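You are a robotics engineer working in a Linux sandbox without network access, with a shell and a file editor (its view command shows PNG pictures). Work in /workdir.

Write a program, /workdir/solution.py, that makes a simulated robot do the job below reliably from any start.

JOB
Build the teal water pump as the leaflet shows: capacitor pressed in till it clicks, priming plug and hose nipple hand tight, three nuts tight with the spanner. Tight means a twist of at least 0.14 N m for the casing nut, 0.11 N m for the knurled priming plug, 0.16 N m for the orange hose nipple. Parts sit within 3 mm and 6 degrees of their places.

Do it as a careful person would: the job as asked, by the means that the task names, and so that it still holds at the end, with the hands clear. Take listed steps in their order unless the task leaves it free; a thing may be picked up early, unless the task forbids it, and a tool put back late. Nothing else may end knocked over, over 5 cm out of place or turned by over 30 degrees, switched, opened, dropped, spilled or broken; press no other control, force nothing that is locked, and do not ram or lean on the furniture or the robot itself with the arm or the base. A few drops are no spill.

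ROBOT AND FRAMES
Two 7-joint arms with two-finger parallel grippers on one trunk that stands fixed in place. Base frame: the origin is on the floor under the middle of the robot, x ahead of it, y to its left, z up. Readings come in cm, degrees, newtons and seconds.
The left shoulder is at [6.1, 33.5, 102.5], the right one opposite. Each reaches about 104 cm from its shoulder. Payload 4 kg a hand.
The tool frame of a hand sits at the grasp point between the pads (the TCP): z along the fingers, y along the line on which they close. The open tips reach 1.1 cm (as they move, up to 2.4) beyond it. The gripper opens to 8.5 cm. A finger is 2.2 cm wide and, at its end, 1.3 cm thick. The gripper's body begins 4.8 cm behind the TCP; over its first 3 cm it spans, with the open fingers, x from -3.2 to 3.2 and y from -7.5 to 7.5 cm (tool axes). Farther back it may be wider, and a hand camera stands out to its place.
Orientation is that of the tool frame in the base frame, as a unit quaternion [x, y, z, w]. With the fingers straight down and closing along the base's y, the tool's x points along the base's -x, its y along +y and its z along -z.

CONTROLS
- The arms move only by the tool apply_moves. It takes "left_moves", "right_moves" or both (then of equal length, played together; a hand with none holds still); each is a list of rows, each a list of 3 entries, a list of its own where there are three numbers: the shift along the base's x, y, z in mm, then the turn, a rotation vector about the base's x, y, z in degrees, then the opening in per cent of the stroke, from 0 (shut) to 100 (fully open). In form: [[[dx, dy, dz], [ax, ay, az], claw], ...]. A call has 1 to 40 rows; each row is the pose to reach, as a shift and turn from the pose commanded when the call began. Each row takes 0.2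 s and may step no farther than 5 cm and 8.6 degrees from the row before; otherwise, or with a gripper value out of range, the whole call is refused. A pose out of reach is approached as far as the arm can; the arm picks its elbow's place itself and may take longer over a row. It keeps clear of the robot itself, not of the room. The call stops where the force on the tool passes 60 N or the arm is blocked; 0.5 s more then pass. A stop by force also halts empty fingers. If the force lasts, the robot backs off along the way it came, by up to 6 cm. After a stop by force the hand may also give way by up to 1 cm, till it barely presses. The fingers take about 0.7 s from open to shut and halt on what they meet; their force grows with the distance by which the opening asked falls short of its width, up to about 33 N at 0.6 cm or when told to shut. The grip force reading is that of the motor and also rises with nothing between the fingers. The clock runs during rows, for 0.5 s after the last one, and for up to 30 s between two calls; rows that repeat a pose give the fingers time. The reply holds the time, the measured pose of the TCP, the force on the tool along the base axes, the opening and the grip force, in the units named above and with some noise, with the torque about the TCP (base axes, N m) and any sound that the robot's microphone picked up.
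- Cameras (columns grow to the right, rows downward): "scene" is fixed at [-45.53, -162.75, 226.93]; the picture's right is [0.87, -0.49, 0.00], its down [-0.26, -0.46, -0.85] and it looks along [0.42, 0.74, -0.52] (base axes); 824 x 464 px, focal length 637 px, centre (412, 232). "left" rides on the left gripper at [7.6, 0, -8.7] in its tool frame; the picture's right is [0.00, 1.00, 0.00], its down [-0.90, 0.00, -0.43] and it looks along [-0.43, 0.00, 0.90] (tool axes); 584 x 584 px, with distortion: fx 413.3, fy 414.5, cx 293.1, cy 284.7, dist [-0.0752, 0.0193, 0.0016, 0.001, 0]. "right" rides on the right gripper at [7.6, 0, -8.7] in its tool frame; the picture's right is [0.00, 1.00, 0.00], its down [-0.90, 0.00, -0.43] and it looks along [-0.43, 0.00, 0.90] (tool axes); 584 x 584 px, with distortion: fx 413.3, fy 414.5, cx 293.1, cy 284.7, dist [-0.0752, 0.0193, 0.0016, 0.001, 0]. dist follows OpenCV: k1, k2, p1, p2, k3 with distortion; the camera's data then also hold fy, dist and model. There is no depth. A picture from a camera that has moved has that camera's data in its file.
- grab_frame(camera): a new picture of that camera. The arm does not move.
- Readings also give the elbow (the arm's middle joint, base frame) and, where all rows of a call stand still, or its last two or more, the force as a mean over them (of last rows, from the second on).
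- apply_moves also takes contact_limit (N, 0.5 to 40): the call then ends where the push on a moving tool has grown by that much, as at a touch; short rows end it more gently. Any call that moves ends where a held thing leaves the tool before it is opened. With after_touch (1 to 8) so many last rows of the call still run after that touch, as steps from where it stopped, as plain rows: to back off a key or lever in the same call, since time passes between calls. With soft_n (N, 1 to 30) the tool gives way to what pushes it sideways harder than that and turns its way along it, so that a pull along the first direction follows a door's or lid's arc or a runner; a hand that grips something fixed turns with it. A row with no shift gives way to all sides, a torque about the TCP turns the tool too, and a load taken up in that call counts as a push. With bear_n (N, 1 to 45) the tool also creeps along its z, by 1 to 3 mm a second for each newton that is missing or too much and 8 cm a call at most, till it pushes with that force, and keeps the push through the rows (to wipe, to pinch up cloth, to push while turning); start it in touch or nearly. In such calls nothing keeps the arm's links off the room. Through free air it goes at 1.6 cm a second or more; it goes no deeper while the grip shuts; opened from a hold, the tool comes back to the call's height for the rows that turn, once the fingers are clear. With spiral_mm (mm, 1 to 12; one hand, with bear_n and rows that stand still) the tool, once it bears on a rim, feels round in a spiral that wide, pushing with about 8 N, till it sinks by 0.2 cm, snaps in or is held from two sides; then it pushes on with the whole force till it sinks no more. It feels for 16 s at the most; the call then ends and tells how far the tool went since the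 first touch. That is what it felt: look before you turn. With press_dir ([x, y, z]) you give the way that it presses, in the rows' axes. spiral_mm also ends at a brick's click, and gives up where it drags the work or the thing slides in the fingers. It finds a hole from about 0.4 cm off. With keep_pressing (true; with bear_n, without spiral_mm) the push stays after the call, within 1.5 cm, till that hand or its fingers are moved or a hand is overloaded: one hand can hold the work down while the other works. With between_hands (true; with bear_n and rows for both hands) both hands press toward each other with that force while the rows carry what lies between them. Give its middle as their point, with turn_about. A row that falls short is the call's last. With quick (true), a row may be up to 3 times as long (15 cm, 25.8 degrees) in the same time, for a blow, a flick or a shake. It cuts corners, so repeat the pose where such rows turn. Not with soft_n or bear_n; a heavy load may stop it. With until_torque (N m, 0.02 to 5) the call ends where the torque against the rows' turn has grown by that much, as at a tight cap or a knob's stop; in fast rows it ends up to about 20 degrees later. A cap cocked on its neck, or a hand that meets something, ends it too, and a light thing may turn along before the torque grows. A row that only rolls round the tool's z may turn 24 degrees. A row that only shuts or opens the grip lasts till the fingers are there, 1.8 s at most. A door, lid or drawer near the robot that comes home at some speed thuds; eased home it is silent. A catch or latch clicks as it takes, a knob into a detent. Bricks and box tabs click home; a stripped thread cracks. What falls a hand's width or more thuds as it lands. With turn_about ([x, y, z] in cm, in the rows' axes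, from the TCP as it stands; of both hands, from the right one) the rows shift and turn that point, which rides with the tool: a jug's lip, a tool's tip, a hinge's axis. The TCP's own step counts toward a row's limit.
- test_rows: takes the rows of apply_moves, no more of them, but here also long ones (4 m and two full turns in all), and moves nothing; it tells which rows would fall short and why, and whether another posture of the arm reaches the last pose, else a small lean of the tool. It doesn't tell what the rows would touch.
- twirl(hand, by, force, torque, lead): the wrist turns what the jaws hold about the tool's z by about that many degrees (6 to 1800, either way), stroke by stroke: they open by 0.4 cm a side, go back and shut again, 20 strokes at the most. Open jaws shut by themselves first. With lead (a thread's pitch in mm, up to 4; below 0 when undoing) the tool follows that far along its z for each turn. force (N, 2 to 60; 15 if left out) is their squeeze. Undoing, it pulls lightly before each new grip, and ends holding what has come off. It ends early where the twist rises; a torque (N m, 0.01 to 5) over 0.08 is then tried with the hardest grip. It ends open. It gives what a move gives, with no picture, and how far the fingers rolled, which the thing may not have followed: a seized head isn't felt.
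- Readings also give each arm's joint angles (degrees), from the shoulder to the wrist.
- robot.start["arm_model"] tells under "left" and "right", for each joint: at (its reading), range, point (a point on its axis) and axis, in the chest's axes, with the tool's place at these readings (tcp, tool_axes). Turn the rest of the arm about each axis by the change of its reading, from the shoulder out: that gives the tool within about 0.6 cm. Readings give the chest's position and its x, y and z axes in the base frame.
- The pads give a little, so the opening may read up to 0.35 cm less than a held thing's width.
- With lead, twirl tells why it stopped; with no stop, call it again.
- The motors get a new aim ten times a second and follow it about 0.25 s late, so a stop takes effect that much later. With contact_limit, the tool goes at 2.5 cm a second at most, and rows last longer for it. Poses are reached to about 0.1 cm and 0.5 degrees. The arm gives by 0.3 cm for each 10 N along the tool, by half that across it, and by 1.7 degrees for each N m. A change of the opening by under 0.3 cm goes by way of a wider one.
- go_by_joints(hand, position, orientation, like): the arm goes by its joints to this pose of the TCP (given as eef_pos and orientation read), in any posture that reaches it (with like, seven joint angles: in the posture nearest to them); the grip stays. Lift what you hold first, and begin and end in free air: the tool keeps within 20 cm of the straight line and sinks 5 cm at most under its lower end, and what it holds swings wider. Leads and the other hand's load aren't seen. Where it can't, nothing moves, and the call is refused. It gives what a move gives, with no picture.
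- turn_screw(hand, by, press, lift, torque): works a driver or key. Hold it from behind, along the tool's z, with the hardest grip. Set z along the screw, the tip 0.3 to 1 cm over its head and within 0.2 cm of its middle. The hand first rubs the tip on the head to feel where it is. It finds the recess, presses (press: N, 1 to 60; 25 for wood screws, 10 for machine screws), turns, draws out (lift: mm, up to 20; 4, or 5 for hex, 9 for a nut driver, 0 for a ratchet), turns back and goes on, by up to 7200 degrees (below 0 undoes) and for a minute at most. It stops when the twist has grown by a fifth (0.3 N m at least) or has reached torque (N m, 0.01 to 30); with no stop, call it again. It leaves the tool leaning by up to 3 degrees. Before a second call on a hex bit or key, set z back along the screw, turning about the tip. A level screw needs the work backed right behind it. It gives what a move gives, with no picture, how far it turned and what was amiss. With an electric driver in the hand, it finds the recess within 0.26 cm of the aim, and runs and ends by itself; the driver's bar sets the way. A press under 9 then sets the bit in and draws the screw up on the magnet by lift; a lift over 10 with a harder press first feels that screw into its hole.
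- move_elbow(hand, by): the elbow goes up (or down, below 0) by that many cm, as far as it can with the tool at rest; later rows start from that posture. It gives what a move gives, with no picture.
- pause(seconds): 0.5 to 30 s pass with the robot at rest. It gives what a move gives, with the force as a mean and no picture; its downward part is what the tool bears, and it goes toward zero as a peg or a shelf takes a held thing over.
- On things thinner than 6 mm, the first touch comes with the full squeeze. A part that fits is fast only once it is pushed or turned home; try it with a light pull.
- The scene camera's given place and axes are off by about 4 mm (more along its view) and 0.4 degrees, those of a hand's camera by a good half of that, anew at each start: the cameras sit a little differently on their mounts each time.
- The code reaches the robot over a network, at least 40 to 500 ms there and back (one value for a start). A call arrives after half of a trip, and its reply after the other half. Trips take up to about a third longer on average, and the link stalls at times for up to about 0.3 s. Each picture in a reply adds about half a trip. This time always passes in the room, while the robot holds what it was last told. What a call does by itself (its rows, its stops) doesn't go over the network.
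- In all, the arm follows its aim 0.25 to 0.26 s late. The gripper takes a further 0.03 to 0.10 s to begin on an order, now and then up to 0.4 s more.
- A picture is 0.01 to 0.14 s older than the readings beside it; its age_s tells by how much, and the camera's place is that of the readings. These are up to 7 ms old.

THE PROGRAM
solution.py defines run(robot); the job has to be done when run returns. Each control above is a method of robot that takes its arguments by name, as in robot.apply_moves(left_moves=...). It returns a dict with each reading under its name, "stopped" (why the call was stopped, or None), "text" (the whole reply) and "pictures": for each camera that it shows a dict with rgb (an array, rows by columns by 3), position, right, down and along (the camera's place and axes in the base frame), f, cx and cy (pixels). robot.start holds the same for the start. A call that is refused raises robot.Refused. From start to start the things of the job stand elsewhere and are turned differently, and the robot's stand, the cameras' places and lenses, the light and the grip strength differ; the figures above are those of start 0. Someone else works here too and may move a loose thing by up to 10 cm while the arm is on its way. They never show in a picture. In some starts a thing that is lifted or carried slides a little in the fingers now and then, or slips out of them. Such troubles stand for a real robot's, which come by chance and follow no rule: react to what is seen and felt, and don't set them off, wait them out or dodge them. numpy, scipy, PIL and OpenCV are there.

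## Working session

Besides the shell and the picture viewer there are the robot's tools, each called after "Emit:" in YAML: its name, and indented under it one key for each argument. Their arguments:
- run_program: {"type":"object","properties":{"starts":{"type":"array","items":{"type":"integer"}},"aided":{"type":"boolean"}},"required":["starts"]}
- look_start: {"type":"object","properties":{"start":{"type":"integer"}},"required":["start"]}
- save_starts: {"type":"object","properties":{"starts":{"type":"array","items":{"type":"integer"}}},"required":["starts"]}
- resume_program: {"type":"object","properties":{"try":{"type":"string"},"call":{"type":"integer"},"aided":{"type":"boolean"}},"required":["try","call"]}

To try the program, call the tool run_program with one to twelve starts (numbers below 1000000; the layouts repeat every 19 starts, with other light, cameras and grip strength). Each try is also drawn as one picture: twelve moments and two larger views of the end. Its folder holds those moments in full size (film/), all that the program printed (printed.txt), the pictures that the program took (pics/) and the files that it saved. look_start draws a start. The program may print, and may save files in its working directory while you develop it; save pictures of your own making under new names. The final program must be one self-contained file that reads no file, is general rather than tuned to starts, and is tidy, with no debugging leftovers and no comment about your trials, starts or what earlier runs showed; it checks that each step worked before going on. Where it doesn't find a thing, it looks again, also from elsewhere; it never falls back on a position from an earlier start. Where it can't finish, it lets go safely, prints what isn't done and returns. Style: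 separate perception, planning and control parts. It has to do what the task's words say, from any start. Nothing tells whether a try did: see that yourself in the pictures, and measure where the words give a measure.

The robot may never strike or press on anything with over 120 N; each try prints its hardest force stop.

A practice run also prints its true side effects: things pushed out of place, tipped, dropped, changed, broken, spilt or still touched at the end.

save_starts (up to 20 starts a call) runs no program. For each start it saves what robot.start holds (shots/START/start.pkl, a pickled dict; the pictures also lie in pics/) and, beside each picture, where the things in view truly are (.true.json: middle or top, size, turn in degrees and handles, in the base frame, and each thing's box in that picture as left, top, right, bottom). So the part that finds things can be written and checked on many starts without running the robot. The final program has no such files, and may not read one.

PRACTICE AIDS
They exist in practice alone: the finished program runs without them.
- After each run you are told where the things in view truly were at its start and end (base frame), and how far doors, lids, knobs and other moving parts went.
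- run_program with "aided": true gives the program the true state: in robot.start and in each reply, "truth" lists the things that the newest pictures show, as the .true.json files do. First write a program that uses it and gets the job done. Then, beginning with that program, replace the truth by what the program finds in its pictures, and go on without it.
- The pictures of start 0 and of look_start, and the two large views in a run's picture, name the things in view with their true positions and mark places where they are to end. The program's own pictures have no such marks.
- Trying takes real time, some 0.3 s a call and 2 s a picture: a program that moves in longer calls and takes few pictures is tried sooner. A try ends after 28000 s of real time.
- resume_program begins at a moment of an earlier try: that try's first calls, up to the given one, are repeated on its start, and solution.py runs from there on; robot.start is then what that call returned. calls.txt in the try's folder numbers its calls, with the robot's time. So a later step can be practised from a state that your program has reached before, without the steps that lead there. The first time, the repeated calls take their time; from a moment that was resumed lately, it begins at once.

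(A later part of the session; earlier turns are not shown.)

Emit:
run_program:
  starts: [1,2,5,6,8,9,10,11,12,13]
  aided: true

```text
start 1: the program ran to its end; ended at 2264 s after 1081 calls; force stops 0; side effects: none; picture: runs/025_start1/film.png
truly, at the start (base frame, cm): teal pump housing middle [76.6, 29.7, 81.4], turned -90.0 degrees; pump rotor middle [72.4, 55.5, 82.3], turned -82.0 degrees; pump bearing middle [56.2, 42.8, 75.5], turned -87.0 degrees; end shield middle [71.0, 43.2, 75.3], turned -92.0 degrees; red gasket middle [55.8, 52.0, 76.1], turned -87.0 degrees; shaft seal middle [56.5, 36.8, 75.7], turned -87.0 degrees; brass impeller middle [56.8, 29.8, 75.7], turned -87.0 degrees; teal pump casing middle [83.2, 14.4, 77.1], turned -94.0 degrees; pump capacitor middle [71.5, 3.0, 78.7], turned -89.0 degrees; casing nut middle [62.6, 19.6, 75.5], turned -93.0 degrees; casing nut middle [62.4, 15.1, 75.5], turned -93.0 degrees; casing nut middle [62.1, 10.6, 75.5], turned -93.0 degrees; knurled priming plug middle [71.2, 16.7, 76.1], turned -89.0 degrees; orange hose nipple middle [71.3, 10.3, 77.2], turned -89.0 degrees; pump parts board middle [56.2, 42.0, 75.0], turned -87.0 degrees; left rim clip middle [56.8, -63.0, 74.8], turned to 110.0 degrees (shut 0.0, open 110.0)
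truly, at the end (base frame, cm): teal pump housing middle [70.1, 37.2, 81.4], turned -154.0 degrees; end shield middle [71.1, 35.1, 86.1], turned -154.0 degrees; teal pump casing middle [70.5, 34.6, 89.7], turned -154.0 degrees; pump capacitor middle [67.3, 42.7, 81.3], turned -127.0 degrees; orange hose nipple middle [71.3, 10.3, 77.2], turned -89.0 degrees; pump parts board middle [56.2, 42.0, 75.0], turned -87.0 degrees; nut holder middle [62.4, 15.1, 74.7], turned -93.0 degrees; spanner middle [53.1, 8.3, 75.8], turned -80.0 degrees; spanner rest middle [53.0, 8.3, 74.8], turned -80.0 degrees; fittings holder middle [71.3, 9.5, 74.9], turned -89.0 degrees; rotor rest middle [72.2, 55.4, 75.3], turned -82.0 degrees; black test lead middle [62.4, -29.2, 74.2]; red test lead middle [62.4, -21.2, 74.2]
truly, parts that move: left rim clip turns from 0 (shut) to 110 (open) degrees: 110 at the start, 110 to 110 on the way, 110 at the end
fitting the rotor: the rotor is not to be found
fitting the rotor: the rotor is not to be found
running down nut 2: it doesn't go over the stud
running down nut 3: it doesn't go over the stud
tightening nut 2: the ring doesn't go on
tightening nut 2: the ring doesn't go on
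tightening nut 2: the ring doesn't go on
tightening nut 2: the ring doesn't go on
tightening nut 2: the ring doesn't go on
tightening nut 2: the ring doesn't go on
Not done: tightening nut 2; tightening nut 3; tightening nut 1 again; tightening nut 2 again; tightening nut 3 again; putting the spanner back; screwing in the priming plug; screwing in the hose nipple
rss 406 real 3752 calls 1081 t 2264.2 cpu 121

start 2: the program ran to its end; ended at 913 s after 468 calls; force stops 0; side effects: none; picture: runs/025_start2/film.png
truly, at the start (base frame, cm): teal pump housing middle [75.3, 30.2, 81.4], turned -87.0 degrees; pump rotor middle [84.1, 44.6, 82.3], turned -123.0 degrees; pump bearing middle [57.0, 45.9, 75.5], turned -89.0 degrees; end shield middle [70.7, 44.9, 75.3], turned -95.0 degrees; red gasket middle [56.9, 55.1, 76.1], turned -89.0 degrees; shaft seal middle [57.1, 39.9, 75.7], turned -89.0 degrees; brass impeller middle [57.2, 32.9, 75.7], turned -89.0 degrees; teal pump casing middle [80.8, 11.6, 77.1], turned -70.0 degrees; pump capacitor middle [67.7, 3.4, 78.7], turned -90.0 degrees; casing nut middle [61.5, 15.4, 75.5], turned -90.0 degrees; casing nut middle [61.5, 10.9, 75.5], turned -90.0 degrees; knurled priming plug middle [67.8, 17.1, 76.1], turned -90.0 degrees; orange hose nipple middle [67.8, 10.7, 77.2], turned -90.0 degrees; left rim clip middle [56.8, -63.0, 74.8], turned to 110.0 degrees (shut 0.0, open 110.0); pump parts board middle [57.0, 45.1, 75.0], turned -89.0 degrees; front guard middle [62.0, -72.0, 76.8], turned -90.0 degrees
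truly, at the end (base frame, cm): teal pump housing middle [69.6, 37.9, 81.4], turned -149.0 degrees; pump rotor middle [70.4, 36.6, 83.7], turned -144.0 degrees; end shield middle [70.9, 35.8, 86.1], turned -149.0 degrees; brass impeller middle [70.4, 36.6, 89.5], turned -141.0 degrees; teal pump casing middle [70.4, 35.3, 89.8], turned -148.0 degrees; pump capacitor middle [66.4, 43.1, 81.3], turned -120.0 degrees; casing nut middle [73.3, 31.8, 87.8], turned 96.0 degrees; casing nut middle [61.5, 10.9, 75.5], turned -90.0 degrees; casing nut middle [76.6, 24.7, 74.3], turned -179.0 degrees; knurled priming plug middle [67.8, 17.1, 76.1], turned -90.0 degrees; orange hose nipple middle [67.8, 10.7, 77.2], turned -90.0 degrees; nut holder middle [61.5, 10.9, 74.7], turned -90.0 degrees; fittings holder middle [67.8, 9.9, 74.9], turned -90.0 degrees; spanner middle [54.6, 13.6, 75.8], turned -75.0 degrees; spanner rest middle [54.6, 13.6, 74.8], turned -75.0 degrees; red test lead middle [62.4, -5.2, 74.2]
truly, parts that move: left rim clip turns from 0 (shut) to 110 (open) degrees: 110 at the start, 110 to 110 on the way, 110 at the end
running down nut 2: the pump was not where it had been
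running down nut 2: the pump was not where it had been
running down nut 2: the pump was not where it had been
running down nut 2: the pump was not where it had been
running down nut 2: the pump was not where it had been
running down nut 2: the pump was not where it had been
Not done: running down nut 2; running down nut 3; tightening nut 1; tightening nut 2; tightening nut 3; tightening nut 1 again; tightening nut 2 again; tightening nut 3 again; putting the spanner back; screwing in the priming plug; screwing in the hose nipple
setting down what is held: it slipped out of the fingers
Traceback (most recent call last):
  File "solution.py", line 1685, in run
    try: (DEV.get('body') or _run)(spy)
         ~~~~~~~~~~~~~~~~~~~~~~~~~^^^^^
  File "solution.py", line 1573, in run
    job.leave()
    ~~~~~~~~~^^
  File "solution.py", line 1555, in leave
    self.attempt("setting down what is held", self.put_back, tries=2)
    ~~~~~~~~~~~~^^^^^^^^^^^^^^^^^^^^^^^^^^^^^^^^^^^^^^^^^^^^^^^^^^^^^
  File "solution.py", line 1678, in wrapped
    return attempt(label,*a,**k)
  File "solution.py", line 1222, in attempt
    return action(*arguments)
  File "solution.py", line 1211, in put_back
    arm.travel(self.holding(raised(thing.pose, 3.0)), self.clear(self.hang()))
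                                   ^^^^^^^^^^
AttributeError: 'NoneType' object has no attribute 'pose'

rss 405 real 1204 calls 468 t 913.0 cpu 79

start 5: the program ran to its end; ended at 1045 s after 461 calls; force stops 0; side effects: none; picture: runs/025_start5/film.png
truly, at the start (base frame, cm): teal pump housing middle [75.6, 30.1, 81.4], turned -86.0 degrees; pump rotor middle [82.8, 52.4, 82.3], turned -98.0 degrees; pump bearing middle [58.5, 42.2, 75.5], turned -90.0 degrees; end shield middle [71.8, 44.7, 75.3], turned -90.0 degrees; red gasket middle [58.5, 51.4, 76.1], turned -90.0 degrees; shaft seal middle [58.5, 36.2, 75.7], turned -90.0 degrees; brass impeller middle [58.5, 29.2, 75.7], turned -90.0 degrees; teal pump casing middle [82.4, 14.0, 77.1], turned -81.0 degrees; pump capacitor middle [69.3, 4.0, 78.7], turned -83.0 degrees; casing nut middle [60.2, 10.2, 75.5], turned -85.0 degrees; casing nut middle [60.6, 5.7, 75.5], turned -85.0 degrees; knurled priming plug middle [67.7, 17.6, 76.1], turned -83.0 degrees; orange hose nipple middle [68.5, 11.2, 77.2], turned -83.0 degrees; pump parts board middle [58.5, 41.4, 75.0], turned -90.0 degrees; spanner middle [52.3, 15.2, 75.8], turned -99.0 degrees; spanner rest middle [52.3, 15.2, 74.8], turned -99.0 degrees
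truly, at the end (base frame, cm): teal pump housing middle [69.5, 37.5, 81.4], turned -152.0 degrees; casing nut middle [60.2, 10.1, 75.5], turned -84.0 degrees; casing nut middle [60.6, 5.7, 75.5], turned -85.0 degrees; knurled priming plug middle [67.7, 17.6, 76.1], turned -83.0 degrees; orange hose nipple middle [68.5, 11.2, 77.2], turned -83.0 degrees; spanner middle [52.3, 15.2, 75.8], turned -99.0 degrees; pump parts board middle [58.5, 41.4, 75.0], turned -90.0 degrees; spanner rest middle [52.3, 15.2, 74.8], turned -99.0 degrees; nut holder middle [60.2, 10.2, 74.7], turned -85.0 degrees; fittings holder middle [68.6, 10.4, 74.9], turned -83.0 degrees; black test lead middle [62.4, -29.2, 74.2]; red test lead middle [62.4, -21.2, 74.2]
running down nut 2: the pump was not where it had been
running down nut 2: the pump was not where it had been
running down nut 2: the pump was not where it had been
running down nut 2: the pump was not where it had been
running down nut 2: the pump was not where it had been
running down nut 2: the pump was not where it had been
Not done: running down nut 2; running down nut 3; tightening nut 1; tightening nut 2; tightening nut 3; tightening nut 1 again; tightening nut 2 again; tightening nut 3 again; putting the spanner back; screwing in the priming plug; screwing in the hose nipple
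rss 413 real 1208 calls 461 t 1044.5 cpu 78

start 6: the program ran to its end; ended at 285 s after 152 calls; force stops 0; side effects: none; picture: runs/025_start6/film.png
truly, at the start (base frame, cm): teal pump housing middle [74.5, 31.2, 81.4], turned -88.0 degrees; pump rotor middle [83.6, 49.0, 82.3], turned -63.0 degrees; pump bearing middle [57.4, 44.7, 75.5], turned -89.0 degrees; end shield middle [71.8, 44.7, 75.3], turned -90.0 degrees; red gasket middle [57.1, 53.9, 76.1], turned -89.0 degrees; shaft seal middle [57.5, 38.7, 75.7], turned -89.0 degrees; brass impeller middle [57.7, 31.7, 75.7], turned -89.0 degrees; teal pump casing middle [80.7, 9.4, 77.1], turned -87.0 degrees; pump capacitor middle [68.9, 2.3, 78.7], turned -93.0 degrees; casing nut middle [62.4, 23.0, 75.5], turned -95.0 degrees; casing nut middle [62.0, 18.5, 75.5], turned -95.0 degrees; casing nut middle [61.6, 14.0, 75.5], turned -95.0 degrees; knurled priming plug middle [69.7, 15.9, 76.1], turned -93.0 degrees; orange hose nipple middle [69.3, 9.5, 77.2], turned -93.0 degrees; pump parts board middle [57.4, 43.9, 75.0], turned -89.0 degrees; left rim clip middle [56.8, -63.0, 74.8], turned to 110.0 degrees (shut 0.0, open 110.0)
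truly, at the end (base frame, cm): teal pump housing middle [72.2, 30.4, 81.4], turned -89.0 degrees; end shield middle [71.8, 44.7, 75.3], turned -90.0 degrees; brass impeller middle [57.7, 31.7, 75.7], turned -89.0 degrees; teal pump casing middle [80.7, 9.4, 77.1], turned -87.0 degrees; pump capacitor middle [69.6, 2.1, 78.7], turned -93.0 degrees; casing nut middle [61.6, 14.0, 75.5], turned -95.0 degrees; knurled priming plug middle [69.7, 15.9, 76.1], turned -93.0 degrees; orange hose nipple middle [69.3, 9.5, 77.2], turned -93.0 degrees; spanner middle [53.7, 17.2, 75.8], turned -92.0 degrees; spanner rest middle [53.7, 17.2, 74.8], turned -92.0 degrees; nut holder middle [62.0, 18.5, 74.7], turned -95.0 degrees; pump parts board middle [57.4, 43.9, 75.0], turned -89.0 degrees; fittings holder middle [69.3, 8.7, 74.9], turned -93.0 degrees; black test lead middle [62.4, -29.2, 74.2]; red test lead middle [62.4, -21.2, 74.2]
truly, parts that move: left rim clip turns from 0 (shut) to 110 (open) degrees: 110 at the start, 110 to 110 on the way, 110 at the end
fitting the capacitor: it stops short of its seat
fitting the capacitor: it stops short of its seat
fitting the capacitor: it stops short of its seat
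fitting the capacitor: it stops short of its seat
fitting the capacitor: it stops short of its seat
fitting the capacitor: it stops short of its seat
Not done: fitting the capacitor; fitting the rotor; fitting the bearing; fitting the end shield; fitting the gasket; fitting the shaft seal; fitting the impeller; fitting the casing; running down nut 1; running down nut 2; running down nut 3; tightening nut 1; tightening nut 2; tightening nut 3; tightening nut 1 again; tightening nut 2 again; tightening nut 3 again; putting the spanner back; screwing in the priming plug; screwing in the hose nipple
rss 228 real 389 calls 152 t 284.5 cpu 46

start 8: the program ran to its end; ended at 313 s after 150 calls; force stops 0; side effects: none; picture: runs/025_start8/film.png
truly, at the start (base frame, cm): teal pump housing middle [76.1, 30.5, 81.4], turned -95.0 degrees; pump rotor middle [85.3, 50.4, 82.3], turned -107.0 degrees; pump bearing middle [55.5, 40.8, 75.5], turned -94.0 degrees; end shield middle [71.3, 48.5, 75.3], turned -113.0 degrees; red gasket middle [56.2, 49.9, 76.1], turned -94.0 degrees; shaft seal middle [55.1, 34.8, 75.7], turned -94.0 degrees; brass impeller middle [54.6, 27.8, 75.7], turned -94.0 degrees; teal pump casing middle [80.7, 10.1, 77.1], turned -82.0 degrees; pump capacitor middle [69.7, 4.1, 78.7], turned -83.0 degrees; casing nut middle [62.0, 18.8, 75.5], turned -91.0 degrees; casing nut middle [61.9, 14.3, 75.5], turned -91.0 degrees; casing nut middle [61.9, 9.8, 75.5], turned -91.0 degrees; knurled priming plug middle [68.1, 17.7, 76.1], turned -83.0 degrees; orange hose nipple middle [68.9, 11.4, 77.2], turned -83.0 degrees; pump parts board middle [55.5, 40.0, 75.0], turned -94.0 degrees; spanner middle [56.3, 4.7, 75.8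], turned -92.0 degrees
truly, at the end (base frame, cm): teal pump housing middle [72.3, 30.2, 81.4], turned -90.0 degrees; pump rotor middle [85.3, 50.4, 82.3], turned -107.0 degrees; end shield middle [71.3, 48.5, 75.3], turned -113.0 degrees; red gasket middle [56.2, 49.9, 76.1], turned -94.0 degrees; brass impeller middle [54.6, 27.8, 75.7], turned -94.0 degrees; teal pump casing middle [80.7, 10.1, 77.1], turned -82.0 degrees; pump capacitor middle [70.2, 4.3, 78.7], turned -78.0 degrees; casing nut middle [62.0, 18.8, 75.5], turned -91.0 degrees; casing nut middle [61.9, 9.8, 75.5], turned -91.0 degrees; knurled priming plug middle [68.1, 17.7, 76.1], turned -83.0 degrees; orange hose nipple middle [68.9, 11.4, 77.2], turned -83.0 degrees; pump parts board middle [55.5, 40.0, 75.0], turned -94.0 degrees; nut holder middle [61.9, 14.3, 74.7], turned -91.0 degrees; spanner middle [56.3, 4.7, 75.8], turned -92.0 degrees; fittings holder middle [69.0, 10.6, 74.9], turned -83.0 degrees; spanner rest middle [56.3, 4.7, 74.8], turned -92.0 degrees
fitting the capacitor: it stops short of its seat
fitting the capacitor: it stops short of its seat
fitting the capacitor: it stops short of its seat
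fitting the capacitor: it stops short of its seat
fitting the capacitor: it stops short of its seat
fitting the capacitor: it stops short of its seat
Not done: fitting the capacitor; fitting the rotor; fitting the bearing; fitting the end shield; fitting the gasket; fitting the shaft seal; fitting the impeller; fitting the casing; running down nut 1; running down nut 2; running down nut 3; tightening nut 1; tightening nut 2; tightening nut 3; tightening nut 1 again; tightening nut 2 again; tightening nut 3 again; putting the spanner back; screwing in the priming plug; screwing in the hose nipple
rss 233 real 388 calls 150 t 312.7 cpu 43

start 9: the program ran to its end; ended at 1284 s after 591 calls; force stops 0; side effects: none; picture: runs/025_start9/film.png
truly, at the start (base frame, cm): teal pump housing middle [73.0, 30.4, 81.4], turned -87.0 degrees; pump rotor middle [83.0, 51.7, 82.3], turned -93.0 degrees; pump bearing middle [55.6, 42.2, 75.5], turned -94.0 degrees; end shield middle [71.8, 44.7, 75.3], turned -90.0 degrees; red gasket middle [56.2, 51.4, 76.1], turned -94.0 degrees; shaft seal middle [55.3, 36.2, 75.7], turned -94.0 degrees; brass impeller middle [54.9, 29.2, 75.7], turned -94.0 degrees; teal pump casing middle [80.3, 13.1, 77.1], turned -101.0 degrees; pump capacitor middle [68.8, 6.0, 78.7], turned -83.0 degrees; knurled priming plug middle [67.2, 19.6, 76.1], turned -83.0 degrees; orange hose nipple middle [67.9, 13.3, 77.2], turned -83.0 degrees; pump parts board middle [55.6, 41.4, 75.0], turned -94.0 degrees; left rim clip middle [56.8, -63.0, 74.8], turned to 110.0 degrees (shut 0.0, open 110.0); front guard middle [62.0, -72.0, 76.8], turned -90.0 degrees; black test lead middle [62.4, -29.2, 74.2]; rotor rest middle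 [83.0, 51.7, 75.3], turned -93.0 degrees
truly, at the end (base frame, cm): teal pump housing middle [70.3, 36.8, 81.4], turned -151.0 degrees; end shield middle [71.5, 34.7, 86.1], turned -150.0 degrees; teal pump casing middle [70.9, 34.3, 89.7], turned -151.0 degrees; pump capacitor middle [67.3, 42.2, 81.3], turned -118.0 degrees; casing nut middle [73.8, 40.4, 88.6], turned -120.0 degrees; casing nut middle [73.8, 30.7, 87.9], turned 150.0 degrees; knurled priming plug middle [67.2, 19.6, 76.1], turned -83.0 degrees; orange hose nipple middle [67.9, 13.3, 77.2], turned -83.0 degrees; pump parts board middle [55.6, 41.4, 75.0], turned -94.0 degrees; nut holder middle [61.4, 12.6, 74.7], turned -89.0 degrees; spanner middle [54.0, 9.1, 75.8], turned -102.0 degrees; spanner rest middle [54.0, 9.1, 74.8], turned -102.0 degrees; fittings holder middle [68.0, 12.5, 74.9], turned -83.0 degrees; black test lead middle [62.4, -29.2, 74.2]; red test lead middle [62.4, -21.2, 74.2]
truly, parts that move: left rim clip turns from 0 (shut) to 110 (open) degrees: 110 at the start, 110 to 110 on the way, 110 at the end
fitting the end shield: it was not where it had been
running down nut 2: it is no longer between the fingers
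running down nut 2: the nut is not to be found
running down nut 2: the nut is not to be found
running down nut 2: the nut is not to be found
running down nut 2: the nut is not to be found
running down nut 2: the nut is not to be found
Not done: running down nut 2; running down nut 3; tightening nut 1; tightening nut 2; tightening nut 3; tightening nut 1 again; tightening nut 2 again; tightening nut 3 again; putting the spanner back; screwing in the priming plug; screwing in the hose nipple
rss 405 real 1418 calls 591 t 1284.2 cpu 102

start 10: the program ran to its end; ended at 1232 s after 669 calls; force stops 0; side effects: none; picture: runs/025_start10/film.png
truly, at the start (base frame, cm): teal pump housing middle [76.6, 29.7, 81.4], turned -90.0 degrees; pump rotor middle [84.5, 49.6, 82.3], turned -118.0 degrees; pump bearing middle [56.9, 42.2, 75.5], turned -98.0 degrees; end shield middle [71.8, 44.7, 75.3], turned -90.0 degrees; red gasket middle [58.2, 51.3, 76.1], turned -98.0 degrees; shaft seal middle [56.1, 36.3, 75.7], turned -98.0 degrees; brass impeller middle [55.1, 29.3, 75.7], turned -98.0 degrees; teal pump casing middle [80.9, 13.5, 77.1], turned -96.0 degrees; pump capacitor middle [68.0, 5.2, 78.7], turned -88.0 degrees; casing nut middle [61.5, 17.2, 75.5], turned -90.0 degrees; casing nut middle [61.5, 12.7, 75.5], turned -90.0 degrees; casing nut middle [61.5, 8.2, 75.5], turned -90.0 degrees; knurled priming plug middle [67.5, 18.9, 76.1], turned -88.0 degrees; orange hose nipple middle [67.7, 12.5, 77.2], turned -88.0 degrees; spanner middle [54.6, 11.0, 75.8], turned -106.0 degrees; spanner rest middle [54.6, 11.0, 74.8], turned -106.0 degrees
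truly, at the end (base frame, cm): teal pump housing middle [70.1, 37.3, 81.4], turned -153.0 degrees; end shield middle [71.2, 35.2, 86.1], turned -153.0 degrees; brass impeller middle [70.8, 36.0, 89.5], turned -144.0 degrees; teal pump casing middle [70.5, 34.8, 89.7], turned -154.0 degrees; pump capacitor middle [67.4, 42.8, 81.3], turned -124.0 degrees; casing nut middle [73.3, 31.0, 87.9], turned -142.0 degrees; casing nut middle [73.9, 40.7, 88.6], turned -157.0 degrees; knurled priming plug middle [67.5, 18.9, 76.1], turned -88.0 degrees; orange hose nipple middle [67.7, 12.5, 77.2], turned -88.0 degrees; pump parts board middle [56.8, 41.4, 75.0], turned -98.0 degrees; spanner middle [54.6, 11.0, 75.8], turned -106.0 degrees; spanner rest middle [54.6, 11.0, 74.8], turned -106.0 degrees; nut holder middle [61.5, 12.7, 74.7], turned -90.0 degrees; fittings holder middle [67.7, 11.7, 74.9], turned -88.0 degrees; black test lead middle [62.4, -29.2, 74.2]; red test lead middle [62.4, -21.2, 74.2]
fitting the rotor: the elbow would swing out too far
fitting the shaft seal: the fingers did not close on it
fitting the shaft seal: it was not where it had been
fitting the shaft seal: it slipped out of the fingers
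running down nut 2: the fingers met something beside the nut
running down nut 2: the nut is not to be found
running down nut 2: the nut is not to be found
running down nut 2: the nut is not to be found
running down nut 2: the nut is not to be found
running down nut 2: the nut is not to be found
Not done: running down nut 2; running down nut 3; tightening nut 1; tightening nut 2; tightening nut 3; tightening nut 1 again; tightening nut 2 again; tightening nut 3 again; putting the spanner back; screwing in the priming plug; screwing in the hose nipple
rss 406 real 1399 calls 669 t 1232.2 cpu 108

start 11: the program ran to its end; ended at 522 s after 258 calls; force stops 0; side effects: none; picture: runs/025_start11/film.png
truly, at the start (base frame, cm): teal pump housing middle [75.7, 29.9, 81.4], turned -88.0 degrees; pump rotor middle [85.0, 55.0, 82.3], turned -98.0 degrees; pump bearing middle [58.0, 46.8, 75.5], turned -90.0 degrees; end shield middle [73.0, 44.1, 75.3], turned -93.0 degrees; red gasket middle [58.0, 56.0, 76.1], turned -90.0 degrees; shaft seal middle [58.0, 40.8, 75.7], turned -90.0 degrees; brass impeller middle [58.0, 33.8, 75.7], turned -90.0 degrees; teal pump casing middle [81.6, 14.4, 77.1], turned -99.0 degrees; pump capacitor middle [68.9, 4.3, 78.7], turned -87.0 degrees; casing nut middle [61.9, 14.1, 75.5], turned -91.0 degrees; casing nut middle [61.8, 9.6, 75.5], turned -91.0 degrees; casing nut middle [61.7, 5.1, 75.5], turned -91.0 degrees; knurled priming plug middle [68.2, 18.0, 76.1], turned -87.0 degrees; orange hose nipple middle [68.5, 11.6, 77.2], turned -87.0 degrees; red test lead middle [62.4, -5.2, 74.2]; pump parts board middle [58.0, 46.0, 75.0], turned -90.0 degrees
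truly, at the end (base frame, cm): teal pump housing middle [72.3, 30.2, 81.4], turned -90.0 degrees; pump rotor middle [85.0, 55.0, 82.3], turned -98.0 degrees; end shield middle [73.0, 44.1, 75.3], turned -93.0 degrees; shaft seal middle [58.0, 40.8, 75.7], turned -90.0 degrees; brass impeller middle [58.0, 33.8, 75.7], turned -90.0 degrees; teal pump casing middle [81.6, 14.4, 77.1], turned -99.0 degrees; pump capacitor middle [66.2, 30.2, 81.3], turned -62.0 degrees; knurled priming plug middle [68.2, 18.0, 76.1], turned -87.0 degrees; orange hose nipple middle [68.5, 11.6, 77.2], turned -87.0 degrees; spanner middle [54.6, 20.4, 75.8], turned -91.0 degrees; spanner rest middle [54.6, 20.4, 74.8], turned -91.0 degrees; pump parts board middle [58.0, 46.0, 75.0], turned -90.0 degrees; nut holder middle [61.8, 9.6, 74.7], turned -91.0 degrees; fittings holder middle [68.6, 10.8, 74.9], turned -87.0 degrees; black test lead middle [62.4, -29.2, 74.2]; red test lead middle [62.4, -21.2, 74.2]
fitting the rotor: the rotor is not to be found
fitting the rotor: the rotor is not to be found
fitting the rotor: the rotor is not to be found
fitting the rotor: the rotor is not to be found
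fitting the rotor: the rotor is not to be found
fitting the rotor: the rotor is not to be found
Not done: fitting the rotor; fitting the bearing; fitting the end shield; fitting the gasket; fitting the shaft seal; fitting the impeller; fitting the casing; running down nut 1; running down nut 2; running down nut 3; tightening nut 1; tightening nut 2; tightening nut 3; tightening nut 1 again; tightening nut 2 again; tightening nut 3 again; putting the spanner back; screwing in the priming plug; screwing in the hose nipple
rss 234 real 588 calls 258 t 521.8 cpu 110

start 12: the program ran to its end; ended at 1202 s after 623 calls; force stops 0; side effects: pm nut is still touched; picture: runs/025_start12/film.png
truly, at the start (base frame, cm): teal pump housing middle [76.1, 29.7, 81.4], turned -90.0 degrees; pump rotor middle [81.4, 55.6, 82.3], turned -92.0 degrees; pump bearing middle [57.3, 39.3, 75.5], turned -86.0 degrees; end shield middle [75.5, 44.1, 75.3], turned -91.0 degrees; red gasket middle [56.7, 48.5, 76.1], turned -86.0 degrees; shaft seal middle [57.8, 33.4, 75.7], turned -86.0 degrees; brass impeller middle [58.2, 26.4, 75.7], turned -86.0 degrees; teal pump casing middle [80.7, 12.2, 77.1], turned -66.0 degrees; pump capacitor middle [68.3, 5.3, 78.7], turned -86.0 degrees; casing nut middle [61.5, 17.2, 75.5], turned -90.0 degrees; casing nut middle [61.5, 12.7, 75.5], turned -90.0 degrees; casing nut middle [61.5, 8.2, 75.5], turned -90.0 degrees; knurled priming plug middle [67.4, 19.0, 76.1], turned -86.0 degrees; orange hose nipple middle [67.8, 12.6, 77.2], turned -86.0 degrees; spanner middle [55.6, 8.2, 75.8], turned -84.0 degrees; pump parts board middle [57.4, 38.5, 75.0], turned -86.0 degrees
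truly, at the end (base frame, cm): teal pump housing middle [70.5, 37.7, 81.4], turned -158.0 degrees; pump rotor middle [71.0, 36.4, 83.7], turned -164.0 degrees; end shield middle [71.4, 35.5, 86.1], turned -158.0 degrees; brass impeller middle [70.9, 36.4, 89.5], turned -161.0 degrees; teal pump casing middle [70.8, 35.0, 89.7], turned -158.0 degrees; pump capacitor middle [68.2, 43.5, 81.3], turned -130.0 degrees; casing nut middle [73.1, 31.2, 87.9], turned 122.0 degrees; casing nut middle [53.1, 30.0, 100.8], turned -90.0 degrees; casing nut middle [74.5, 40.8, 88.1], turned 174.0 degrees; knurled priming plug middle [67.4, 19.0, 76.1], turned -86.0 degrees; pump parts board middle [57.4, 38.5, 75.0], turned -86.0 degrees; nut holder middle [61.5, 12.7, 74.7], turned -90.0 degrees; spanner middle [55.6, 8.2, 75.8], turned -84.0 degrees; spanner rest middle [55.6, 8.2, 74.8], turned -84.0 degrees; fittings holder middle [67.9, 11.8, 74.9], turned -86.0 degrees; black test lead middle [62.4, -29.2, 74.2]
fitting the rotor: the elbow would swing out too far
fitting the end shield: the fingers did not close on it
fitting the end shield: it was not where it had been
fitting the impeller: the fingers met something
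running down nut 2: the pump was not where it had been
running down nut 3: it doesn't go over the stud
running down nut 3: it doesn't go over the stud
running down nut 3: it doesn't go over the stud
running down nut 3: it doesn't go over the stud
running down nut 3: it doesn't go over the stud
running down nut 3: it doesn't go over the stud
Not done: running down nut 3; tightening nut 1; tightening nut 2; tightening nut 3; tightening nut 1 again; tightening nut 2 again; tightening nut 3 again; putting the spanner back; screwing in the priming plug; screwing in the hose nipple
setting down what is held: a place is out of the arm's reach
setting down what is held: a place is out of the arm's reach
rss 406 real 1674 calls 623 t 1201.6 cpu 85

start 13: the program ran to its end; ended at 744 s after 353 calls; force stops 0; side effects: none; picture: runs/025_start13/film.png
truly, at the start (base frame, cm): teal pump housing middle [75.6, 30.5, 81.4], turned -88.0 degrees; pump rotor middle [83.2, 49.0, 82.3], turned -80.0 degrees; pump bearing middle [58.7, 41.2, 75.5], turned -91.0 degrees; end shield middle [71.8, 44.7, 75.3], turned -90.0 degrees; red gasket middle [58.8, 50.4, 76.1], turned -91.0 degrees; shaft seal middle [58.6, 35.2, 75.7], turned -91.0 degrees; brass impeller middle [58.5, 28.2, 75.7], turned -91.0 degrees; teal pump casing middle [82.1, 15.0, 77.1], turned -83.0 degrees; pump capacitor middle [71.4, 6.1, 78.7], turned -78.0 degrees; casing nut middle [61.0, 14.2, 75.5], turned -88.0 degrees; casing nut middle [61.2, 9.7, 75.5], turned -88.0 degrees; casing nut middle [61.3, 5.2, 75.5], turned -88.0 degrees; knurled priming plug middle [68.7, 19.5, 76.1], turned -78.0 degrees; orange hose nipple middle [70.0, 13.3, 77.2], turned -78.0 degrees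; pump parts board middle [58.7, 40.4, 75.0], turned -91.0 degrees; spanner middle [55.0, 5.6, 75.8], turned -96.0 degrees
truly, at the end (base frame, cm): teal pump housing middle [72.4, 30.4, 81.4], turned -90.0 degrees; pump rotor middle [73.9, 30.4, 83.7], turned -100.0 degrees; end shield middle [74.9, 30.4, 86.1], turned -89.0 degrees; red gasket middle [74.2, 30.6, 86.8], turned -92.0 degrees; shaft seal middle [58.6, 35.2, 75.7], turned -91.0 degrees; brass impeller middle [58.5, 28.2, 75.7], turned -91.0 degrees; teal pump casing middle [82.1, 15.0, 77.1], turned -83.0 degrees; pump capacitor middle [66.3, 30.3, 81.3], turned -53.0 degrees; knurled priming plug middle [68.7, 19.5, 76.1], turned -78.0 degrees; orange hose nipple middle [70.0, 13.3, 77.2], turned -78.0 degrees; pump parts board middle [58.7, 40.4, 75.0], turned -91.0 degrees; nut holder middle [61.2, 9.7, 74.7], turned -88.0 degrees; spanner middle [55.0, 5.6, 75.8], turned -96.0 degrees; spanner rest middle [55.0, 5.6, 74.8], turned -96.0 degrees; fittings holder middle [70.1, 12.5, 74.9], turned -78.0 degrees; black test lead middle [62.4, -29.2, 74.2]
fitting the gasket: it is not seen in its place
fitting the gasket: the gasket is not to be found
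fitting the gasket: the gasket is not to be found
fitting the gasket: the gasket is not to be found
fitting the gasket: the gasket is not to be found
fitting the gasket: the gasket is not to be found
Not done: fitting the gasket; fitting the shaft seal; fitting the impeller; fitting the casing; running down nut 1; running down nut 2; running down nut 3; tightening nut 1; tightening nut 2; tightening nut 3; tightening nut 1 again; tightening nut 2 again; tightening nut 3 again; putting the spanner back; screwing in the priming plug; screwing in the hose nipple
rss 397 real 713 calls 353 t 743.7 cpu 78
```

```bash
cd /workdir; ls; ls dev dev/src; wc -l dev/src/*
```

```text
__pycache__
dev
pics
runs
shots
solution.py
start0
dev:
base0.py
build.sh
cal0.py
e.py
ed.py
hooks.py
kin.py
lg.sh
m0.npy
meas.py
mont.py
pt.py
sh.py
src
src_v1
x_old.py

dev/src:
10_head.py
20_parts.py
30_percept.py
40_plan.py
50_arm.py
60_job.py
  122 dev/src/10_head.py
  157 dev/src/20_parts.py
  319 dev/src/30_percept.py
  250 dev/src/40_plan.py
  136 dev/src/50_arm.py
  591 dev/src/60_job.py
 1575 total
```

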